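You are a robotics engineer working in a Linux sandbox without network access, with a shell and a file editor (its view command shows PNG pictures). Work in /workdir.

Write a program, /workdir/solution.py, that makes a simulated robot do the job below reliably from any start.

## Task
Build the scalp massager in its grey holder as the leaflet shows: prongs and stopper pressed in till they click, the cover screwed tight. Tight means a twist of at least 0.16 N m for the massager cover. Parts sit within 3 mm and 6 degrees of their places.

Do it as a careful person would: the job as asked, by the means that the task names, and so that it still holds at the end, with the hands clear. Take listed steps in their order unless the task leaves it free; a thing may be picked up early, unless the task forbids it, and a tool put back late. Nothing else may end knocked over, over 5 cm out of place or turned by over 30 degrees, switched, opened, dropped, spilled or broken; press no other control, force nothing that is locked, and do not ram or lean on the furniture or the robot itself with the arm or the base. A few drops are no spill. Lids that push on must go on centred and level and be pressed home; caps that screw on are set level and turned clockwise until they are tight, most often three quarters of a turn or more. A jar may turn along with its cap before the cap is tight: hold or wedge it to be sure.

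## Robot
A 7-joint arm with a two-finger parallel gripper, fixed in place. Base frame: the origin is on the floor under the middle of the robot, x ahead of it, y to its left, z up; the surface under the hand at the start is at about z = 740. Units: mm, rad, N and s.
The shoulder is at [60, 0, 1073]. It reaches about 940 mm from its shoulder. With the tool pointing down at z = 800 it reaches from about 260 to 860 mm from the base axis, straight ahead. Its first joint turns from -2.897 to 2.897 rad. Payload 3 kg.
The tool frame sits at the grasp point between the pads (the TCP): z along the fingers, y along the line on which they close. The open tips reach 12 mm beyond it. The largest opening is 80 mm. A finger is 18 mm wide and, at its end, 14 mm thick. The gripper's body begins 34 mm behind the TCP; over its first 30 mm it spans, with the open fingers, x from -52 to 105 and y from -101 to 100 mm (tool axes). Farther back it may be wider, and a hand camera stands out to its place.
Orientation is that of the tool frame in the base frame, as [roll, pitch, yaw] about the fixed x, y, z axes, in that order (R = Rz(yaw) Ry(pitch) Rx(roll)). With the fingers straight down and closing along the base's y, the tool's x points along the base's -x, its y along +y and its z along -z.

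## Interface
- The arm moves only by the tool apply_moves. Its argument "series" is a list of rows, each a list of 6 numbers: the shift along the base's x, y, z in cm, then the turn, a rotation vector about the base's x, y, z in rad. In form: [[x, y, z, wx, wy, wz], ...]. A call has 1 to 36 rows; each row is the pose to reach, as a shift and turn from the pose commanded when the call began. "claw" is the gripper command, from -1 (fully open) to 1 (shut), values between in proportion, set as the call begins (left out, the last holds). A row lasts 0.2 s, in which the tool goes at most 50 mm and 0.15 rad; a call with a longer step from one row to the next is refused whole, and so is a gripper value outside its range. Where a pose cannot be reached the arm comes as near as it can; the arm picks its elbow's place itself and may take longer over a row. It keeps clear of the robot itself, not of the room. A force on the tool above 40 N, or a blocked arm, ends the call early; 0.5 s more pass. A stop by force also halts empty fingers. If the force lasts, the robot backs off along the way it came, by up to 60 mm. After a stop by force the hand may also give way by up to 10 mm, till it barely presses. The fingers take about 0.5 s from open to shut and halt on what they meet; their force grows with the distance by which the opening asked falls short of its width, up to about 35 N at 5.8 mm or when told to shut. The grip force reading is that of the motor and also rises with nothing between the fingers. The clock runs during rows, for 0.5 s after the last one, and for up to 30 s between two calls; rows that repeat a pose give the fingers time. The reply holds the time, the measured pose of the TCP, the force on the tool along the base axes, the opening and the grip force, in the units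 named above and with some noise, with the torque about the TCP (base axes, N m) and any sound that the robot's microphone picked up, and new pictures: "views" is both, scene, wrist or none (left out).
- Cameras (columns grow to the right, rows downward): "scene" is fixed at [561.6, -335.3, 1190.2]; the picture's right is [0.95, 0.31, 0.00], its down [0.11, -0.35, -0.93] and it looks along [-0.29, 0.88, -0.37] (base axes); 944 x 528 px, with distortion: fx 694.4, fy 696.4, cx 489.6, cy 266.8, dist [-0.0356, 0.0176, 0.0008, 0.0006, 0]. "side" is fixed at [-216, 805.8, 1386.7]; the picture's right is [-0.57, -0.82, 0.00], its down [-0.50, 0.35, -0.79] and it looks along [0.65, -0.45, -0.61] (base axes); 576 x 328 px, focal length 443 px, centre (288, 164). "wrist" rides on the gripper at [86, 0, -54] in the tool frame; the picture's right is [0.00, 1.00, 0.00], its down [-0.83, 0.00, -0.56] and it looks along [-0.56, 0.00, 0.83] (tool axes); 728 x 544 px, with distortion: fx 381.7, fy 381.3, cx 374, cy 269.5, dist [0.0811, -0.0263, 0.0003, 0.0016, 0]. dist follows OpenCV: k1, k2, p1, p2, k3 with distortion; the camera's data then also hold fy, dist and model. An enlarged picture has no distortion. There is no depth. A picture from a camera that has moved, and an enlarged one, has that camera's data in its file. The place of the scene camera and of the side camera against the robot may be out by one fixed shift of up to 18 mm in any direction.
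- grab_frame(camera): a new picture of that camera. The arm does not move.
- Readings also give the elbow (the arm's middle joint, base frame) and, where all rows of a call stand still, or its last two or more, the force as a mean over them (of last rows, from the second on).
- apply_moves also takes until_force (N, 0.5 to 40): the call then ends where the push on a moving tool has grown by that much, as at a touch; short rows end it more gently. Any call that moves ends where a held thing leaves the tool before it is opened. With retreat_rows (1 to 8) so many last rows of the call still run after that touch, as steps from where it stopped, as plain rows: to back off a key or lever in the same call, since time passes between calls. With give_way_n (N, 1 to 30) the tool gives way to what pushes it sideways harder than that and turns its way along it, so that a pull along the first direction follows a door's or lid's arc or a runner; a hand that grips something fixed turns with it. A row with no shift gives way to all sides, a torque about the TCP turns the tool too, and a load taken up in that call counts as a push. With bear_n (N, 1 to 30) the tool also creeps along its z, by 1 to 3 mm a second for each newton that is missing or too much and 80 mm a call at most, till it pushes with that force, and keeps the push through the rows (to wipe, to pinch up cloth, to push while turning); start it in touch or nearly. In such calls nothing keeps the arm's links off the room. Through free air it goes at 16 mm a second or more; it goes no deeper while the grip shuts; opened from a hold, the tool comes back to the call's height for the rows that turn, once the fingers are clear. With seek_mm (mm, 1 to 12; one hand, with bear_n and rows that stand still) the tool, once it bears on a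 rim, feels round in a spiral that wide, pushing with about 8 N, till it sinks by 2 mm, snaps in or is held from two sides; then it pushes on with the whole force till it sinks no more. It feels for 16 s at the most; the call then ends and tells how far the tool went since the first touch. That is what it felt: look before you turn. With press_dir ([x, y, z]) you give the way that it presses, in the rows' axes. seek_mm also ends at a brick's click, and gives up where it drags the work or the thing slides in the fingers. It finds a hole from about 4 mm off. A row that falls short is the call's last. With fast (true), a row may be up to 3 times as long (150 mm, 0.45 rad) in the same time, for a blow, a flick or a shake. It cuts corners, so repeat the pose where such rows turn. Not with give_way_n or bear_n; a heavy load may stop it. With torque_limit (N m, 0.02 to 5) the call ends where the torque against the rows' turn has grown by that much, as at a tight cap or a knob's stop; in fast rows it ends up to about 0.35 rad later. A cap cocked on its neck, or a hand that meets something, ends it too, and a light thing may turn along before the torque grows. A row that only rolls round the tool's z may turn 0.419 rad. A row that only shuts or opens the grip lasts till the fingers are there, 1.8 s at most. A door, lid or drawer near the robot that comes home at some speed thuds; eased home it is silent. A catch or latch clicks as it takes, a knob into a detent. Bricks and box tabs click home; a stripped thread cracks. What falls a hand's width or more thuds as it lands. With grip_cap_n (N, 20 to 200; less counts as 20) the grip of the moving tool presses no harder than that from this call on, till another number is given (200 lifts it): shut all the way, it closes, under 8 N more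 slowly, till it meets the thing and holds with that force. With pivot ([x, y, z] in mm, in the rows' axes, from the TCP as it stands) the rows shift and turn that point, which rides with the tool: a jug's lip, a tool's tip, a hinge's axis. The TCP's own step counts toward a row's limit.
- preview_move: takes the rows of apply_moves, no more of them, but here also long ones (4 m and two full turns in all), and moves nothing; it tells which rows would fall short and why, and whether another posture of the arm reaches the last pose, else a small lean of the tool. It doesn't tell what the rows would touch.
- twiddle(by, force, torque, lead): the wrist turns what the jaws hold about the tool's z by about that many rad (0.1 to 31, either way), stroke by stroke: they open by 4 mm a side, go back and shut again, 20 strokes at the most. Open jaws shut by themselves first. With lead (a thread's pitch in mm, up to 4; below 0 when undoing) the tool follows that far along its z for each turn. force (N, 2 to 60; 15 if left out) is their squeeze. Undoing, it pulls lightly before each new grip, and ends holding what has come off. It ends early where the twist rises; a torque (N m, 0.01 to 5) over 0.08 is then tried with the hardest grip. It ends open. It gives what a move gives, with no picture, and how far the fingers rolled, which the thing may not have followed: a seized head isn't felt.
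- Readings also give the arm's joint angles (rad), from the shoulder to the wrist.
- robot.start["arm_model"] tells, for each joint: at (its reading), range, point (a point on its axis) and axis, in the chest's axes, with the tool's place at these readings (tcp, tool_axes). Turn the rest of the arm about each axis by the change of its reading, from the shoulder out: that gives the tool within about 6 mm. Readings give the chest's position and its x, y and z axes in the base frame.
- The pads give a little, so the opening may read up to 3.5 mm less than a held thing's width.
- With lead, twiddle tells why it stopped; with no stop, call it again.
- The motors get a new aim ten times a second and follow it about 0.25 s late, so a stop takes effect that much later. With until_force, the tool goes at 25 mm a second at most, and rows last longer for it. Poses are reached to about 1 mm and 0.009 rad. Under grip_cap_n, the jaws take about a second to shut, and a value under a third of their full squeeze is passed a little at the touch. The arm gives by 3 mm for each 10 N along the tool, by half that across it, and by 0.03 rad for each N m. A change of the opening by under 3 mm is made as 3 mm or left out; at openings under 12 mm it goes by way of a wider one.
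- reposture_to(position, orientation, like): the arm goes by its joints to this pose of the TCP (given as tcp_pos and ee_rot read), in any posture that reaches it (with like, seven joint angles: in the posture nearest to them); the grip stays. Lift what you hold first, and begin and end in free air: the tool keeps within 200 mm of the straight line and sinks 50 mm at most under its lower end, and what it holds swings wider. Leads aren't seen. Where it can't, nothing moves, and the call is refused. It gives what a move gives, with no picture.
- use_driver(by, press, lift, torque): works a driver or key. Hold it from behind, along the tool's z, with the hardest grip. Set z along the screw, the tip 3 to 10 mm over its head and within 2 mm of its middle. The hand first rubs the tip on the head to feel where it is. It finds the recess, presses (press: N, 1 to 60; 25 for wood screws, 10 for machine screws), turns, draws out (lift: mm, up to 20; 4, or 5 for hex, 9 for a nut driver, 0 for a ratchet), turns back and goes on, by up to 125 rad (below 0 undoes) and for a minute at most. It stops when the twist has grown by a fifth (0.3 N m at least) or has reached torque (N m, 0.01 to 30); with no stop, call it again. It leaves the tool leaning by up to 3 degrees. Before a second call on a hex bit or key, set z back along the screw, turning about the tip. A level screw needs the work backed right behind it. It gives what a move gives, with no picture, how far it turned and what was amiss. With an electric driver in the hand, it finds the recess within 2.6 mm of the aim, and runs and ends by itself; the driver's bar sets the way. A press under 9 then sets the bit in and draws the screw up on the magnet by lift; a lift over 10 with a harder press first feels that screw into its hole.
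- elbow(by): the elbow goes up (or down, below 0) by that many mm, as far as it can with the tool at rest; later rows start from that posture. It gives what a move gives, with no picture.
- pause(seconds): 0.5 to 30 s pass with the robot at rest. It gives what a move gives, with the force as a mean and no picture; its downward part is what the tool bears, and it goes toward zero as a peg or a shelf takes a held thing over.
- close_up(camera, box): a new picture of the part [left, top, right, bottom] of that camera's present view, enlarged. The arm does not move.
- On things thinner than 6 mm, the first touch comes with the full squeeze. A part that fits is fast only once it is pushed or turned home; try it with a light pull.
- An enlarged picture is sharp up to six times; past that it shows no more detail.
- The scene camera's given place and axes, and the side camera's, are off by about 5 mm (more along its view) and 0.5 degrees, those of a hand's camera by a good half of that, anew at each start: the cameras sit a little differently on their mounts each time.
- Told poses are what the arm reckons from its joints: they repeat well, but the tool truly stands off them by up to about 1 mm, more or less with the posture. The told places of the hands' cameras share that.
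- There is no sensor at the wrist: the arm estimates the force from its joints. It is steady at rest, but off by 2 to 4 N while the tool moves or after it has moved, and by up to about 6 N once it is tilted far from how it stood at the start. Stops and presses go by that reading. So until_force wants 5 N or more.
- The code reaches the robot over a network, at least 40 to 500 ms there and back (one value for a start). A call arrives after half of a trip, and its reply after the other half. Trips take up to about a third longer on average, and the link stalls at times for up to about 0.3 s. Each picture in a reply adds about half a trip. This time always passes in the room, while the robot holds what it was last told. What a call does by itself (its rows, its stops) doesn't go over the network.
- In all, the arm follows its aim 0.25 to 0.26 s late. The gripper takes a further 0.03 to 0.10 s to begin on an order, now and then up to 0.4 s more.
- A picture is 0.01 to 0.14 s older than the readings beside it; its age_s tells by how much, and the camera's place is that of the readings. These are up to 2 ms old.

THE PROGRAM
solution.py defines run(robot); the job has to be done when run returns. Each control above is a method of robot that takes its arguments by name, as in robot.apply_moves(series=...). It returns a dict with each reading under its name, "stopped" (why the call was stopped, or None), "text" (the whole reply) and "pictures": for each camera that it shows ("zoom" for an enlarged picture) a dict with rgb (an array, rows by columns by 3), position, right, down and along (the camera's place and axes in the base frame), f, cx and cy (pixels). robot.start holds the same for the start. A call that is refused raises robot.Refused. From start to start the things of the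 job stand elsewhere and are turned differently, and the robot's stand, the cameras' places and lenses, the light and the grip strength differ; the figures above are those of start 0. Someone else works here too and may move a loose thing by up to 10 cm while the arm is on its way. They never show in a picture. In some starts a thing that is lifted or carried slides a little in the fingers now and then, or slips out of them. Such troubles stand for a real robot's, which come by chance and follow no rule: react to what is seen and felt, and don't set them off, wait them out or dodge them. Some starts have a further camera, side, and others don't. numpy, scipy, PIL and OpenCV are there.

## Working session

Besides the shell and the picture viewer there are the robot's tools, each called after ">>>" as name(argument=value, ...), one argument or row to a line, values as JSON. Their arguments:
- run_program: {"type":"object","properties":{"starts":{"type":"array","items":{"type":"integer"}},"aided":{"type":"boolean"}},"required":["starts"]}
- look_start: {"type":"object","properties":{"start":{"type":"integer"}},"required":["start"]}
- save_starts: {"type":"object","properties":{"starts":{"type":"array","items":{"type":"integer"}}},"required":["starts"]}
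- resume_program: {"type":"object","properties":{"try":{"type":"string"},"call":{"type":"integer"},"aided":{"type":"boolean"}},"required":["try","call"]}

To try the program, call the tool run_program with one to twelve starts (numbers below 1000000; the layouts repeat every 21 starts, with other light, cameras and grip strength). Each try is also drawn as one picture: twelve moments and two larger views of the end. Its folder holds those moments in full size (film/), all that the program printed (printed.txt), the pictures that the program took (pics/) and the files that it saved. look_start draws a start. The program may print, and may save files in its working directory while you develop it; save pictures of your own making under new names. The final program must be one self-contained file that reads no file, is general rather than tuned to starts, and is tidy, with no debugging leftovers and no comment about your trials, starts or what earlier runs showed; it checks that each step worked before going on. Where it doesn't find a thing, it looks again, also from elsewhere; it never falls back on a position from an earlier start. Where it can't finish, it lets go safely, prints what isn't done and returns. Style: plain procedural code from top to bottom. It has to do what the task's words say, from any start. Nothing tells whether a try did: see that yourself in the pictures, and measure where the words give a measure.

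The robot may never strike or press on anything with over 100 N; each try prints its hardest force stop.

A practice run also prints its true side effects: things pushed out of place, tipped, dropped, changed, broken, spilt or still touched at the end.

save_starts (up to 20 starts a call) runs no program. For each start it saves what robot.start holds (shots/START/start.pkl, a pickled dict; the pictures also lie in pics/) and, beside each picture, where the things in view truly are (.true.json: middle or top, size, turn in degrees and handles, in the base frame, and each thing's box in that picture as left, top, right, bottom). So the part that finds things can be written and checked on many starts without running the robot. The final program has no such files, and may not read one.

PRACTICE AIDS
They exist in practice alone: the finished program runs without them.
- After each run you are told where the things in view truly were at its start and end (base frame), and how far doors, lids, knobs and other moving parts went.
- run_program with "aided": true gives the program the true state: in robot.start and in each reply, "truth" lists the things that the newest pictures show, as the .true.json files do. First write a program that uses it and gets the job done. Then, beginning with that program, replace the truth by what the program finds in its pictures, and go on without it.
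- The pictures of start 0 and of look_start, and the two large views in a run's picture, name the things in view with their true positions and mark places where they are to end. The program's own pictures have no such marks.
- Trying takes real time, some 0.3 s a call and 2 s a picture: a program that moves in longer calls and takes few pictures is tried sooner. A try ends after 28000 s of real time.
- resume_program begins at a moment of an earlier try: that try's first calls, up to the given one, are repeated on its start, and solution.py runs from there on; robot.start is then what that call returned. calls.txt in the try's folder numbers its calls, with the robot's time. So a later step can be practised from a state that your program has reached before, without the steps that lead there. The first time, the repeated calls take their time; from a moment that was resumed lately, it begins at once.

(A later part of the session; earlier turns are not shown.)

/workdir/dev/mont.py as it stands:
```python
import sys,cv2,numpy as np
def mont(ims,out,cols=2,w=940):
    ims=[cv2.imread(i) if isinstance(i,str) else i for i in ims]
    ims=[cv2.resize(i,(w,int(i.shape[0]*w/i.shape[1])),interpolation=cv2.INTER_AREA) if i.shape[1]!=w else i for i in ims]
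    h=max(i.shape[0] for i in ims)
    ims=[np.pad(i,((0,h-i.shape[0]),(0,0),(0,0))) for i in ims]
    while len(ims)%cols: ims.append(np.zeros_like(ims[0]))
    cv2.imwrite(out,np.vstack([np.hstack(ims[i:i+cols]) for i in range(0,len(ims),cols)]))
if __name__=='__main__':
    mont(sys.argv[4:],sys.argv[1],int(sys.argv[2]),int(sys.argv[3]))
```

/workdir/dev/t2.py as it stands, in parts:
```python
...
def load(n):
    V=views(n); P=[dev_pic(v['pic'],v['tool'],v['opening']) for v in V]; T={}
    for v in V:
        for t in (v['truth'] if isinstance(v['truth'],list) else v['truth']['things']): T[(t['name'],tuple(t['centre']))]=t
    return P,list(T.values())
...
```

```bash
cd /workdir; cat dev/h_survey.py dev/i_grasps.py; cat dev/z_log.py dev/z_survey.py
```

```text
# ---------------------------------------------------------------- the survey

WANTED = {'cover': 1, 'tank': 1, 'plate': 1, 'stopper': 1, 'prong': 5}


def find_holder():
    """Sweep the camera to both sides of where the hand starts, till the holder shows."""
    facing = bearing(arm['tool'][:3, 3] - arm['points'][0])
    for radius, side in itertools.product((680, 540), (0, -28, 28, -56, 56, -84, 84)):
        world['middle'] = arm['points'][0] + radius * heading(facing + side)
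        try:
            search('holder', [view_from_above(world['middle'], 430)])
        except Trouble:
            continue
        if known('holder'):
            world['middle'] = known('holder')[0]['place'][:3, 3].copy()
            return
    raise Trouble('the holder is not to be seen')


def turn_over_holder(height, rolls):
    """Pictures of the holder between which only the last joint turns."""
    out = world['middle'] - arm['points'][0]
    spot = world['middle'] - heading(bearing(out)) * max(0, np.hypot(*out[:2]) - 720)
    found = postures([hand_down((*spot[:2], height), bearing(out) + 180)])
    if len(found) == 0:
        raise Trouble('the holder is out of reach')
    pictures = []
    for roll in sorted(rolls, key=lambda roll: abs(roll - arm['joints'][6])):
        travel(np.r_[found[0][:6], roll])
        pictures.append(look())
    return pictures


def calibrate(groups):
    """Find how the wrist camera truly sits, from groups of pictures of the holder.

    The arm's own error is the same within a group, so the holder may shift a little between groups.
    """
    holder = known('holder')[0]
    spread = np.r_[3, 3, 7, [0.4] * 3, 20, 20, 0, 0, 0, 20, [0.6, 0.6, 0.4] * len(groups)]
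    done = np.r_[arm['mount'][:3, 3], Rotation.from_matrix(arm['mount'][:3, :3]).as_rotvec(degrees=True),
                 np.zeros(len(spread) - 6)]
    start = holder['place'] = flat(*holder['place'][:2, 3], TABLE, bearing(holder['place'][:3, 0]))
    for reach in (16, 12, 8, 5, 3, 2, 1.2, 1.2):
        matches = []
        for k, group in enumerate(groups):
            shift = slice(12 + 3 * k, 15 + 3 * k)
            place = pose(done[shift]) @ holder['place']
            for picture in group:
                points, out, offsets, sizes = edges('holder', place, picture, known(but=holder), reach)
                rows = np.zeros((len(points), len(spread)))
                rows[:, :6], rows[:, 6:12] = -leverage(points, out, camera(picture)), leverage(points, out, place)
                rows[:, shift] = out
                matches.append((rows, offsets, sizes))
        done = done + robust_step(matches, spread, done, reach, 40 * len(matches))
        arm['mount'], holder['place'] = nudge(done[:6]), start @ nudge(done[6:12])
    holder['place'] = pose(done[-3:] * (1, 1, 0)) @ holder['place']
    print('mount', done[:6].round(2).tolist(), done[12:].round(1).tolist()) # DEV


def find_notches(pictures):
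    """Turn the holder's pose so that x runs through the notches, where the lip's dark inner edge is missing."""
    holder = known('holder')[0]
    section = [(r, y, SEAT + 1.5) for r in np.arange(39, 46, 0.5) for y in (-5, 0, 5)]
    roughness = []
    for quarter in range(4):
        points = apply(holder['place'] @ turn('z', 90 * quarter), section)
        shades = np.log([sample(picture['rgb'][..., 1], pixels(picture, points)) + 5 for picture in pictures])
        roughness.append(np.nansum(shades.std(1)))
    print('notch', np.round(roughness, 2)) # DEV
    if roughness[0] + roughness[2] > roughness[1] + roughness[3]:
        holder['place'] = holder['place'] @ turn('z', 90)


def find_parts(pictures):
    """Search the pictures for whatever is still missing. Tells whether all is found."""
    if not known('block'):
        search('block', pictures)
        for block in known('block'):
            ends = [block['place'] @ turn('z', yaw) for yaw in (0, 180)]
            block['place'] = max(ends, key=lambda end: fit('stopper', end @ STOPPER_ON_BLOCK, pictures, [1] * 3 + [0] * 3)[1])
    for kind, count in WANTED.items():
        if len(known(kind)) < count:
            search(kind, pictures, count - len(known(kind)))
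    return bool(known('block')) and all(len(known(kind)) == count for kind, count in WANTED.items())


def map_clutter():
    """Whatever covers the wood and is none of the known things counts as a tall obstacle."""
    covered = world['table'] * (1 - world['wood'])
    for thing in known():
        covered = erase(covered, thing, 2, 20)
    covered = cv2.morphologyEx(covered, cv2.MORPH_OPEN, round_kernel(9))
    height = TABLE + 85 if known('leaflet') else TALLEST
    world['clutter'] = (covered.repeat(2, 0).repeat(2, 1)[:-1, :-1] * height).astype(np.float32)


def overhead_spots():
    """Places to look down from: first four that cover the work area, then more in between."""
    rings = [(215, 45), (190, 0), (330, 22), (330, 67), (90, 45)]
    return [apply(known('holder')[0]['place'], radius * heading(first + 90 * k)) for radius, first in rings for k in range(4)]


def find_missing(pictures, spots):
    """Search these pictures, and then new ones from over the spots, till all parts are known."""
    spots = list(spots)
    while not find_parts(pictures):
        if not spots:
            missing = [kind for kind, count in WANTED.items() if len(known(kind)) < count]
            raise Trouble(f"not to be seen: {', '.join(missing or ['block'])}")
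        try:
            pictures = pictures + [view_from_above(spots.pop(0), 420)]
        except Trouble:
            rise(1070)


def drop_vanished(picture):
    """Forget the loose things whose places this picture shows to be empty. Tells whether there were any."""
    before = len(known())
    for thing in loose():
        offsets = edges(thing['kind'], thing['place'], picture, known(but=thing), 2.5)[2]
        whole = len(outline(LOOKS.get(thing['kind'], [thing['kind']])[0], thing['place'], picture)[0])
        if len(offsets) > max(10, 0.6 * whole) and np.isfinite(offsets).mean() < 0.25:
            print('   vanished', thing['kind'], thing['place'][:3, 3].round(), len(offsets), whole, np.isfinite(offsets).mean().round(2))  # DEV
            forget(thing)
    return len(known()) < before


def review():
    """Look over the work area, and find again whatever has been moved."""
    build_roofs()
    picture = view_from_above(world['middle'], 400)
    drop_vanished(picture)
    find_missing([picture], overhead_spots())


def survey():
    rise(1070)
    find_holder()
    high = turn_over_holder(1050, (-2.3, 0.8))
    calibrate([high])
    spots = overhead_spots()
    pictures = [view_from_above(spot, 420) for spot in spots[:4]] + high
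    map_table(pictures)
    search('leaflet', pictures)
    world['area'] = cv2.dilate(world['table'], round_kernel(15))
    for leaflet in known('leaflet'):
        foot = flat(*leaflet['place'][:3, 3], bearing(leaflet['place'][:3, 0]))
        world['area'] *= apply(inv(foot), cell_points(2))[..., 1] < 0
    find_missing(pictures, spots[4:])
    map_clutter()
    build_roofs()
    low = turn_over_holder(885, (-2.9, -0.8, 1.3))
    calibrate([high, low])
    find_notches(low)


# ---------------------------------------------------------------- ways to take and to bring the parts

HOVER = 45.0

# Round parts: the lowest height of the fingers on them, and their width there.
KNOBS = {'tank': (51.0, 21.2), 'cover': (52.5, 43.2), 'stopper': (3.5, 20.9)}

# How far above its seat a part is carried in, and how far above it the camera has a look first.
LEAD_IN = {'plate': (14, 46), 'prong': (26, 62), 'tank': (26, 42), 'cover': (72, 72), 'stopper': (16, 24)}


def reaching(point, yaw, tilt=0, roll=0, depth=0.0):
    """A tool pose in which the fingers pass a point by depth."""
    lowest = 12 * np.cos(np.radians(tilt)) + 9 * abs(np.sin(np.radians(tilt)))
    return hand_down(point, yaw, 0, roll) @ pose((0, 0, depth - lowest)) @ turn('y', tilt)


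def grasp(tool, held, opening, width, cost, family, final=True):
    """An option for taking a part, which then has the pose held.

    The grasps of a family hold it alike. Only a final one may serve to build it in.
    """
    return {'route': [raised(tool, HOVER), tool], 'hold': inv(tool) @ held, 'opening': round(opening),
            'width': width, 'cost': cost, 'family': family, 'final': final}


def knob_grasps(kind, place):
    ledge, width = KNOBS[kind]
    point = apply(place, (0, 0, ledge))
    return [grasp(reaching(point, yaw, tilt), place, width + slack, width, abs(tilt) / 8 + 20 / slack, tilt)
            for yaw in range(0, 360, 15) for tilt in (0, 15, -15, 30, -30, 42, -42, 54, -54) for slack in (22, 10)]


def plate_grasps(place):
    """The plate is taken by one of its ears."""
    found = []
    for ear, camera_out, tilt, opening in itertools.product((0, 180), (0, 180), (0, 15, -15, 30, -30), (28, 21)):
        tool = reaching(apply(place @ turn('z', ear), (-52.5, 0, 7.5)), bearing(place[:3, 0]) + ear + camera_out, tilt)
        cost = abs(tilt) / 8 + camera_out / 120 + 2 * (opening < 28)
        found.append(grasp(tool, place, opening, 12, cost, (camera_out, tilt)))
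    return found


def prong_grasps(place):
    """Grasps across a lying prong: square to it, or askew so that the closing fingers turn it into line.

    It can be set upright if it is taken by its head, with the fingers leaning toward its tip.
    """
    spots = [(14, 0, 24), (14, 0, 18), (1.7, 0, 24), (-11, 0, 22), (-11, 0, 17), (-18, 0, 16)]
    spots += [(z, side * skew, opening) for z, skew, opening in ((14, 12, 27), (1.7, 15, 29), (-11, 15, 25), (-4, 30, 36), (-7, 45, 46))
              for side in (1, -1)]
    found = []
    for z, skew, opening in spots:
        point = apply(place, (0, 0, z))
        held = flat(*point, skew) @ pose(-point) @ place
        if skew and margins_kept(apply(raised(held, 2.5), skin('prong')[None, ::5]))[0] == 0:
            continue
        for side, slant, roll in itertools.product((1, -1), (-54, -42, -28, -14, 0, 12, 24, 32, 38, 44, 54), (0, 6, -6)):
            upright = z == 14 and slant >= 24 and skew == 0
            for depth in (7, 5.5, 4.3, 3.2):
                tool = reaching(point, bearing(-side * held[:3, 2]), side * slant, roll, depth)
                cost = abs(slant - 38 * upright) / 12 + abs(roll) / 4 + abs(skew) / 9 + 0.7 * (7 - depth) + 2 * (opening < 20)
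                if 1 < lowest_corner(tool, opening) - TABLE < (3 if skew else 12):
                    found.append(grasp(tool, held, opening, 11.2, cost, (side, slant), upright))
    return found


def lengthwise_grasps(place):
    """Grasps from the head to the tip of a prong that lies close along something."""
    tipward, tip, found = bearing(-place[:3, 2]), apply(place, (0, 0, -30)), []
    for side, tilt, slope, offset, opening in itertools.product((1, -1), (0, 14, -14, 28, -28), (0, 5, 10), (0, 4, -4), (62, 57)):
        middle = np.array([*apply(place, (0, 0, -8))[:2], tip[2] + 22 * np.tan(np.radians(slope))])
        tool = reaching(middle + offset * heading(tipward + 90), tipward + 90 * side, tilt, -side * slope, 1.8)
        cost = 6 + abs(tilt) / 5 + slope / 4 + abs(offset) / 3 + 2 * (opening < 60)
        if lowest_corner(tool, opening) > TABLE + 0.5:
            found.append(grasp(tool, place, opening, 49, cost, tilt, False))
    return found


def lowest_corner(tool, opening):
    return apply(tool, [(x, side * (opening / 2 + 13), 12) for x in (-9, 9) for side in (-1, 1)])[:, 2].min()


def grasps(kind, place):
    if kind == 'prong':
        return prong_grasps(place) + lengthwise_grasps(place)
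    return plate_grasps(place) if kind == 'plate' else knob_grasps(kind, place)


def plan_delivery(kind, hold, seat):
    """The best way to bring a part that is held like this to its seat, by way of a look at the seat."""
    above, peek = LEAD_IN[kind]
    options = []
    for yaw in (0, 180) if kind == 'plate' else range(0, 360, 15):
        tool = seat @ turn('z', yaw) @ inv(hold)
        tilt = np.degrees(np.arcsin(tool[2, 0]))
        back = np.clip(55 + 1.9 * tilt, -30, 65) * heading(bearing(tool[:3, 0]) + 180)
        route = [pose(back + UP * peek) @ tool, raised(tool, peek), raised(tool, above), tool]
        options.append({'route': route, 'opening': round(RELEASE[kind]), 'cost': 0, 'yaw': yaw})
    return choose(options)


RELEASE = {'plate': 24, 'prong': 22, 'tank': 34, 'cover': 58, 'stopper': 34}   # the opening that lets a part go


def plan_grasp(part, seat=None):
    """The best grasp of a part with which it can go straight to its seat or, given none, to a free place."""
    kind = part['kind']
    build_roofs(but=[part])
    options = [option for option in grasps(kind, part['place']) if option['final'] or seat is None]
    while True:
        best = choose(options)
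        if best is None:
            return None
        hold = best['hold']
        if seat is None:
            build_roofs()
            onward = plan_parking(kind, hold, best['width'], part['place'][:3, 3])
        else:
            build_roofs(but=[part] + known('tank') * (kind == 'cover'))
            onward = plan_delivery(kind, hold, seat)
        if onward:
            return best
        options = [option for option in options if option['family'] != best['family']]
        build_roofs(but=[part])


def free_spots(near, count=8):
    """Places on the table that have room round them and are easy to reach."""
    free = (world['roofs'][::2, ::2, 0] < TABLE) * world['table'] * world['area']
    room = 2 * cv2.distanceTransform(free, cv2.DIST_L2, 5)
    grid = cell_points(2)
    radius = np.linalg.norm((grid - arm['points'][0])[..., :2], axis=2)
    worth = np.minimum(room, 75) - 0.08 * np.linalg.norm(grid - near, axis=2) - 0.3 * np.abs(radius - np.clip(radius, 480, 660))
    worth[room < 45] = -np.inf
    spots = []
    while len(spots) < count and worth.max() > -np.inf:
        spots.append(grid[np.unravel_index(worth.argmax(), worth.shape)])
        worth[np.linalg.norm(grid - spots[-1], axis=2) < 45] = -np.inf
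    return spots


def plan_parking(kind, hold, width, near):
    """Where to put a held part down so that it is easy to take again."""
    options = []
    for (rank, spot), yaw in itertools.product(enumerate(free_spots(near)), range(0, 360, 30)):
        place = flat(*spot, yaw) @ (pose((0, 0, 8)) if kind == 'stopper' else RESTING[kind][0])
        tool = place @ inv(hold)
        again = reaching(apply(place, (0, 0, 14)), yaw + 180, 38, depth=7) if kind == 'prong' else tool
        room = hand_room(again[None], 24)[0]
        if room >= 3:
            options.append({'route': [raised(tool, HOVER), tool], 'opening': round(width + 12),
                            'cost': rank / 2 + 5 - room, 'place': place, 'again': again})
    while True:
        best = choose(options)
        if best is None or choose([grasp(best['again'], best['place'], 24, 0, 0, None)]):
            return best
        options = [option for option in options if option['place'] is not best['place']]

# ---- development only
import pickle, time, traceback
DEBUG = False
LOG = []
_look = look
def look():
    p = _look()
    LOG.append(dict(tool=arm['tool'], opening=arm['opening'], joints=arm['joints'], mount=arm['mount'].copy(), by=[f.name for f in traceback.extract_stack()[-4:-1]],
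                    things=[dict(t) for t in world['things']]))
    return p
def save_log():
    pickle.dump(dict(log=LOG, world={k: v for k, v in world.items() if k != 'roofs'}, arm={k: v for k, v in arm.items() if k != 'robot'}), open('state.pkl', 'wb'))
def run(robot):
    arm.update(robot=robot, sounds=[], mount=np.eye(4), gain=1.0)
    world['things'] = []
    learn_arm(robot.start); note(robot.start)
    t=time.process_time()
    try: survey()
    finally: save_log()
    print('cpu',round(time.process_time()-t,1),len(LOG),'pics')
```

```bash
cd /workdir; cat dev/lib.py dev/t5.py dev/t6.py; ls runs; ls start0/pics
```

```text
import glob,pickle,sys,time,warnings
sys.path.insert(0,'/workdir/dev')
from mont import mont
for f in sorted(glob.glob('/workdir/dev/[a-w]_*.py')): exec(compile(open(f).read(),f,'exec'))
arm['mount']=np.eye(4); DEBUG=False
def views(n): return [v for v in pickle.load(open(sorted(glob.glob(f'/workdir/runs/*_start{n}/survey.pkl'))[-1],'rb'))['views'] if v]
def dev_pic(pic,tool,opening):
    arm['tool'],arm['opening']=tool,opening
    pic=dict(pic); pic.setdefault('fy',pic['f']); pic.setdefault('dist',[0.]*5)
    return develop(pic)
def logpics(r):
    return [dev_pic(l['pic'],pose(l['p'],l['R']),l['opening']) for l in pickle.load(open(glob.glob(f'/workdir/runs/{r:03d}_*')[0]+'/log.pkl','rb'))]
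def overlay(picture,items,scale=1,others=(),crop=None,size=None):
    im=np.clip(picture['rgb'][...,::-1],0,255).astype(np.uint8); o=np.zeros(2)
    if crop is not None:
        k,p=items[0]; u=pixels(picture,apply(p,skin(k)[::7])); lo,hi=u.min(0),u.max(0); c=(lo+hi)/2; h=(hi-lo).max()/2*crop
        scale=(size or 480)/(2*h); o=c-h
    s=(size or 480,)*2 if crop is not None else (int(im.shape[1]*scale),int(im.shape[0]*scale))
    im=cv2.warpAffine(im,np.array([[scale,0,-o[0]*scale],[0,scale,-o[1]*scale]]),s,flags=cv2.INTER_CUBIC)
    for k,p in items:
        P,out,off,sz=edges(k,p,picture,[t for t in others if t['place'] is not p],1.5)
        for u,d,z in zip((pixels(picture,P)-o)*scale,off,sz):
            cv2.circle(im,(int(u[0]*16),int(u[1]*16)),16,(0,0,255) if np.isnan(d) else (0,200,0) if abs(d)<.5+z else (255,0,0),-1,cv2.LINE_AA,4)
    return im
import json,os
from PIL import Image
def rundir(r,s=None): return sorted(glob.glob(f'/workdir/runs/{r:03d}_start{"*" if s is None else s}'))[0]
def replay(r,s=None):
    """pictures (developed) and log of a run; loads world and arm as they were at its end"""
    d=rundir(r,s); st=pickle.load(open(d+'/state.pkl','rb')); arm.update(st['arm']); world.clear(); world.update(st['world'])
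    files=sorted(glob.glob(d+'/pics/*_wrist.png'),key=lambda f:int(os.path.basename(f).split('_')[0]))
    files=files[len(files)-len(st['log']):]; P=[]
    for f,l in zip(files,st['log']):
        j=json.load(open(f[:-4]+'.json')); j['rgb']=np.array(Image.open(f).convert('RGB')); p=dev_pic(j,l['tool'],l['opening']); p['file']=f; p['log']=l; P.append(p)
    return P
exec(open('/workdir/dev/lib.py').read())
np.set_printoptions(linewidth=200,suppress=True,precision=2)
def load_world(n):
    st=pickle.load(open(f'/workdir/shots/{n}/start.pkl','rb')); learn_arm(st); arm['sounds']=[]; note(st)
    w,m=pickle.load(open(f'/tmp/c{n}.pkl','rb')); world.clear(); world.update(w); arm['mount']=m
    for p in known('prong'): p['place']=lie_down(p['place'])
def short(b): 
    if b is None: return 'NONE'
    t=b['route'][-1]; return f"[{str(b.get('family','')).replace(' ','')} g{b['grade']} c{b['cost']:.0f} o{b['opening']}]"
if __name__=='__main__':
  for n in map(int,sys.argv[1:]):
    load_world(n); t0=time.time(); h=known('holder')[0]['place']; out=[]
    arm['joints']=postures([hand_down((*world['middle'][:2]*0.9,1000),bearing(world['middle'])+180)])[0]; arm['tool']=forward(arm['joints'][None])[2][0]
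    def do(kind,seat,final):
        for _ in range(3):
            if not loose(kind): return
            t=time.time(); plans=[(p,plan_grasp(p,seat)) for p in loose(kind)]; plans=[x for x in plans if x[1]]
            if plans:
                p,b=min(plans,key=lambda x:price(x[1])); out.append(f"{kind[:2]}{short(b)}" if price(b)>4 else kind[:2]); p['place']=final; p['set']=True; return
            plans=[(p,plan_grasp(p)) for p in loose(kind)]; plans=[x for x in plans if x[1]]
            if not plans: out.append(f'STUCK {[p["place"][:3,3].round().tolist() for p in loose(kind)]}'); [p.update(set=True,place=final) for p in loose(kind)]; return
            p,b=min(plans,key=lambda x:price(x[1])); forget(p); tool0=arm['tool']; arm['tool']=b['route'][0]
            build_roofs(); k=plan_parking(kind,b['hold'],b['width'],p['place'][:3,3]); arm['tool']=tool0
            out.append(f"mv{short(b)}{'' if k else 'NOPARK'}")
            if k is None: return
            p['place']=k['place']; world['things'].append(p)
    for p in loose('prong'):
        if np.linalg.norm(p['place'][:2,3]-h[:2,3])<36: 
            b=plan_grasp(p); out.append('bore'+short(b)); p['place']=lie_down(flat(*free_spots(h[:3,3])[0])@RESTING['prong'][0])
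    pl=raised(h,SEAT); do('plate',pl,pl)
    for hole in HOLES: f=pl@pose((*hole,FLOOR)); do('prong',raised(f,PRONG_LENGTH-12),f)
    do('tank',raised(pl,5),raised(pl,5)); do('cover',raised(pl,11.5),raised(pl,5)); do('stopper',raised(pl,78),raised(pl,78))
    print(n,round(time.time()-t0),' '.join(out),flush=True)
__name__='x'
exec(open('/workdir/dev/t2.py').read())
import io,contextlib
for n in map(int,sys.argv[1:]):
    P,T=load(n); P=P[1:]
    arm['mount']=np.eye(4); world.clear(); world['things']=[]; world['middle']=camera(P[0])[:3,3]
    o=io.StringIO()
    with contextlib.redirect_stdout(o):
        search('holder',P[:1]); world['middle']=known()[0]['place'][:3,3].copy(); calibrate([[p] for p in P]); map_table(P); search('leaflet',P); world['area']=cv2.dilate(world['table'],round_kernel(15))
        for leaflet in known('leaflet'): world['area'] *= apply(inv(flat(*leaflet['place'][:3, 3], bearing(leaflet['place'][:3, 0]))), cell_points(2))[..., 1] < 0
        ok=find_parts(P); map_clutter()
    h=known()[0]
    if abs(np.cos(np.radians(bearing(h['place'][:3,0])-bearing(known('block')[0]['place'][:3,0]))))<.7: h['place']=h['place']@turn('z',90)
    pickle.dump((dict(world),arm['mount']),open(f'/tmp/c{n}.pkl','wb'))
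    print(n,ok," ".join(x["kind"][:2]+str(int(100*agreement(x["kind"],x["place"],P,known(but=x)))) for x in known()),[l.strip() for l in o.getvalue().splitlines() if 'try' in l and 'leaf' not in l])
002_start0
003_start2
004_start7
005_start7
006_start7
007_start7
008_start7
009_start7
010_start7
011_start0
011_start1
012_start0
012_start1
013_start10
013_start2
013_start3
013_start4
013_start5
013_start6
013_start7
013_start8
013_start9
014_start11
014_start12
014_start13
014_start14
014_start15
014_start16
014_start17
014_start18
014_start19
015_start12
015_start18
016_start1
016_start7
017_start15
017_start19
017_start2
017_start7
018_start15
018_start2
018_start7
000_scene.json
000_scene.png
000_side.json
000_side.png
000_wrist.json
000_wrist.png
```

View /workdir/start0/pics/000_scene.png

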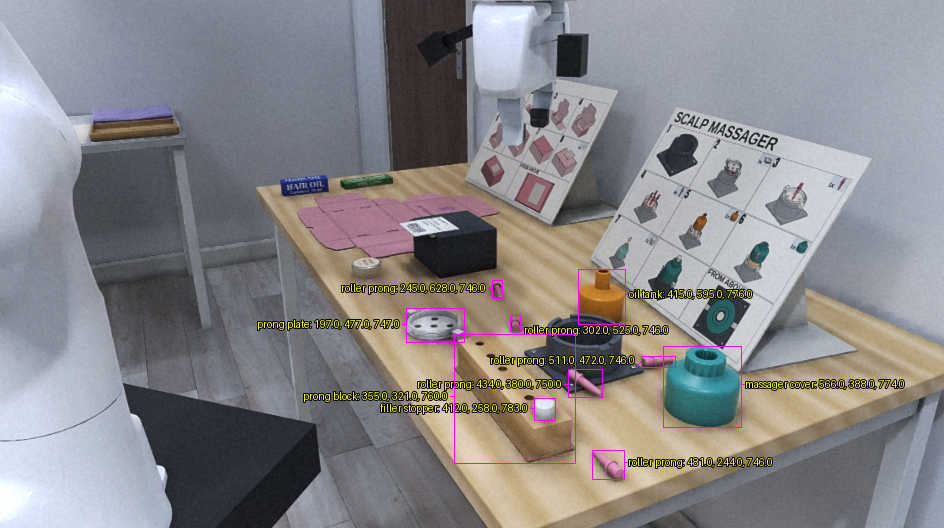

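```bash
cd /workdir; python3 - <<'E'
import json,glob,pickle
for n in range(20):
    f=glob.glob(f'shots/{n}/pics/*scene*.true.json') or glob.glob(f'shots/{n}/**/*.true.json',recursive=True)
    t=json.load(open(f[0]))
    if n==0: print(json.dumps(t)[:1500])
E
cat runs/009_start7/calls.txt | tail -20 | cut -c1-220; cat dev/x0.py | head -70
```

```text
{"time_s": 0.0, "things": [{"name": "prong plate", "centre": [197.0, 477.0, 747.0], "size": [112.0, 81.0, 15.0], "yaw": -25.0, "tilt": 0, "foot_top_z": [740.0, 755.0], "box": [406, 308, 464, 342]}, {"name": "oil tank", "centre": [415.0, 595.0, 776.0], "size": [68.0, 68.0, 72.0], "yaw": -129.0, "tilt": 0, "foot_top_z": [740.0, 812.0], "box": [578, 269, 625, 324]}, {"name": "roller prong", "centre": [481.0, 244.0, 746.0], "size": [14.0, 14.0, 49.0], "yaw": -164.0, "tilt": 83, "foot_top_z": [734.0, 758.0], "box": [592, 450, 624, 479]}, {"name": "roller prong", "centre": [245.0, 628.0, 746.0], "size": [14.0, 14.0, 49.0], "yaw": -127.0, "tilt": 83, "foot_top_z": [734.0, 758.0], "box": [492, 280, 502, 298]}, {"name": "roller prong", "centre": [302.0, 525.0, 746.0], "size": [14.0, 14.0, 49.0], "yaw": 178.0, "tilt": 83, "foot_top_z": [734.0, 758.0], "box": [510, 315, 520, 331]}, {"name": "roller prong", "centre": [434.0, 380.0, 750.0], "size": [14.0, 14.0, 49.0], "yaw": -23.0, "tilt": 73, "foot_top_z": [737.0, 764.0], "box": [568, 369, 602, 397]}, {"name": "roller prong", "centre": [511.0, 472.0, 746.0], "size": [14.0, 14.0, 49.0], "yaw": -23.0, "tilt": 83, "foot_top_z": [734.0, 758.0], "box": [641, 356, 675, 367]}, {"name": "massager cover", "centre": [566.0, 388.0, 774.0], "size": [82.0, 82.0, 68.0], "yaw": 173.0, "tilt": 0, "foot_top_z": [740.0, 808.0], "box": [663, 346, 741, 427]}, {"name": "filler stopper", "centre": [412.0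, 258.0, 783.0], "size": [21.0, 21.0, 22.0], "yaw": 132.
94 222.3 s apply_moves
95 223.5 s apply_moves
96 223.6 s grab_frame
97 223.8 s close_up
98 225.6 s apply_moves
99 226.4 s apply_moves
100 226.5 s grab_frame
101 227.4 s apply_moves
102 228.2 s apply_moves
103 228.3 s grab_frame
104 232.5 s apply_moves
105 232.6 s close_up
106 234.4 s apply_moves
107 235.2 s apply_moves
108 236.6 s apply_moves
109 236.8 s close_up
110 242.5 s apply_moves
111 243.5 s apply_moves
112 243.6 s close_up
113 243.7 s grab_frame
import numpy as np, pickle
from scipy.spatial.transform import Rotation as Rot
S={}
def note(r):
    S['r']=r; S['p']=np.array(r['tcp_pos'],float); S['R']=Rot.from_euler('xyz',r['ee_rot']).as_matrix(); return r
def go(robot,p,R=None,step=40,turn=0.13,**kw):
    R=S['R'] if R is None else R
    while True:
        d=np.array(p,float)-S['p']; w=Rot.from_matrix(R@S['R'].T).as_rotvec()
        n=int(max(np.linalg.norm(d)/step,np.linalg.norm(w)/turn))+1
        rows=[list(d*(i+1)/n/10)+list(w*(i+1)/n) for i in range(min(n,36))]
        r=note(robot.apply_moves(series=rows,**kw))
        if n<=36 or r['stopped']: break
    if r["stopped"]: print("STOP",r["stopped"][:60])
    return r
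def down(yaw,tilt=0):
    """tool x points along azimuth yaw; tilt>0 raises the camera side"""
    return Rot.from_euler('z',yaw,degrees=True).as_matrix()@np.diag([1,-1,-1.])@Rot.from_euler('y',tilt,degrees=True).as_matrix()
LOG=[]
def snap(robot,cam='wrist',box=None,tag=''):
    r=robot.close_up(camera=cam,box=[int(b) for b in box]) if box is not None else robot.grab_frame(camera=cam)
    p=r['pictures']['zoom' if box is not None else cam]
    LOG.append(dict(tag=tag,pic=p,p=S['p'],R=S['R'],q=S['r']['joint angles'],opening=S['r']['opening']))
    return p
def proj(pic,X):
    d=np.atleast_2d(X)-pic['position']; z=d@pic['along']
    return np.c_[d@pic['right']/z*pic['f']+pic['cx'],d@pic['down']/z*pic['f']+pic['cy']]
def aim(robot,X,dist,yaw,tilt):
    R=down(yaw,tilt); c=np.array(X,float)-dist*(R@np.array([-.56,0,.83]))
    go(robot,c-R@np.array([86,0,-54.]),R)
def save(): pickle.dump(LOG,open('log.pkl','wb'))
def brief(tag):
    r=S['r']; print(tag,'t',r['time_s'],r['tcp_pos'],'F',r['ft_force'],'T',r['ft_torque'],'op',r['opening'],r['gripper_force'],bool(r["stopped"]),"|",[l for l in r['text'].split('\n') if not l.startswith("stop") and l.split(":")[0] not in ("mean force",'time_s','tcp_pos','ee_rot','ft_force','ft_torque','opening','gripper_force','joint angles','elbow','chest position','chest axes') and not l.startswith('joints allow')])
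def fine(robot,p,R=None,**kw):
    R=S['R'] if R is None else R
    go(robot,p,R,**kw); go(robot,p,R)
def grip(robot,w,**kw):
    return note(robot.apply_moves(series=[[0]*6]*3,claw=1-w/40,**kw))
def zoom_at(robot,pic,X,half,tag):
    u=proj(pic,X)[0]; d=(np.array(X)-pic['position'])@pic['along']; h=half/d*pic['f']
    H,W=pic['rgb'].shape[:2]
    return snap(robot,'wrist' if W==728 else 'scene',[max(0,u[0]-h),max(0,u[1]-h),min(W,u[0]+h),min(H,u[1]+h)],tag)
def scene_at(robot,X,half,tag=''):
    if 'sc' not in S: S['sc']=robot.grab_frame(camera='scene')['pictures']['scene']
    return zoom_at(robot,S['sc'],X,half,tag)
UP=np.array([0,0,1.])
def repost(robot,p,R,like):
    return note(robot.reposture_to(position=[float(a) for a in p],orientation=[float(a) for a in Rot.from_matrix(R).as_euler('xyz')],like=like))
def unit(deg): return np.array([np.cos(np.radians(deg)),np.sin(np.radians(deg)),0])
def find_prong(pic):
    cal=np.array([-1.63,-2.21,-0.33,-2.67,2.16,-0.62])
    A=np.array([pic['right'],pic['down'],pic['along']]); C=pic['position']+A.T@cal[:3]; A=Rot.from_rotvec(cal[3:]/1000).as_matrix()@A
    im=pic['rgb'].astype(np.float32); m=((im[...,2]-im[...,1])>2)&(im[...,0]-im[...,1]>25)
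    import cv2
    n,lab,st,c=cv2.connectedComponentsWithStats(m.astype(np.uint8)); k=1+st[1:,4].argmax()
    v,u=np.nonzero(lab==k); D=np.c_[(u-pic['cx'])/pic['f'],(v-pic['cy'])/pic['f'],np.ones(len(u))]@A
    X=(C+D*((748.5-C[2])/D[:,2])[:,None])[:,:2]; c=X.mean(0); d=np.linalg.svd(X-c,full_matrices=False)[2][0]; s=(X-c)@d
    if (s**3).mean()<0: d=-d; s=-s
    return np.r_[c+d*np.percentile(s,.3),749.2],np.degrees(np.arctan2(d[1],d[0]))
```

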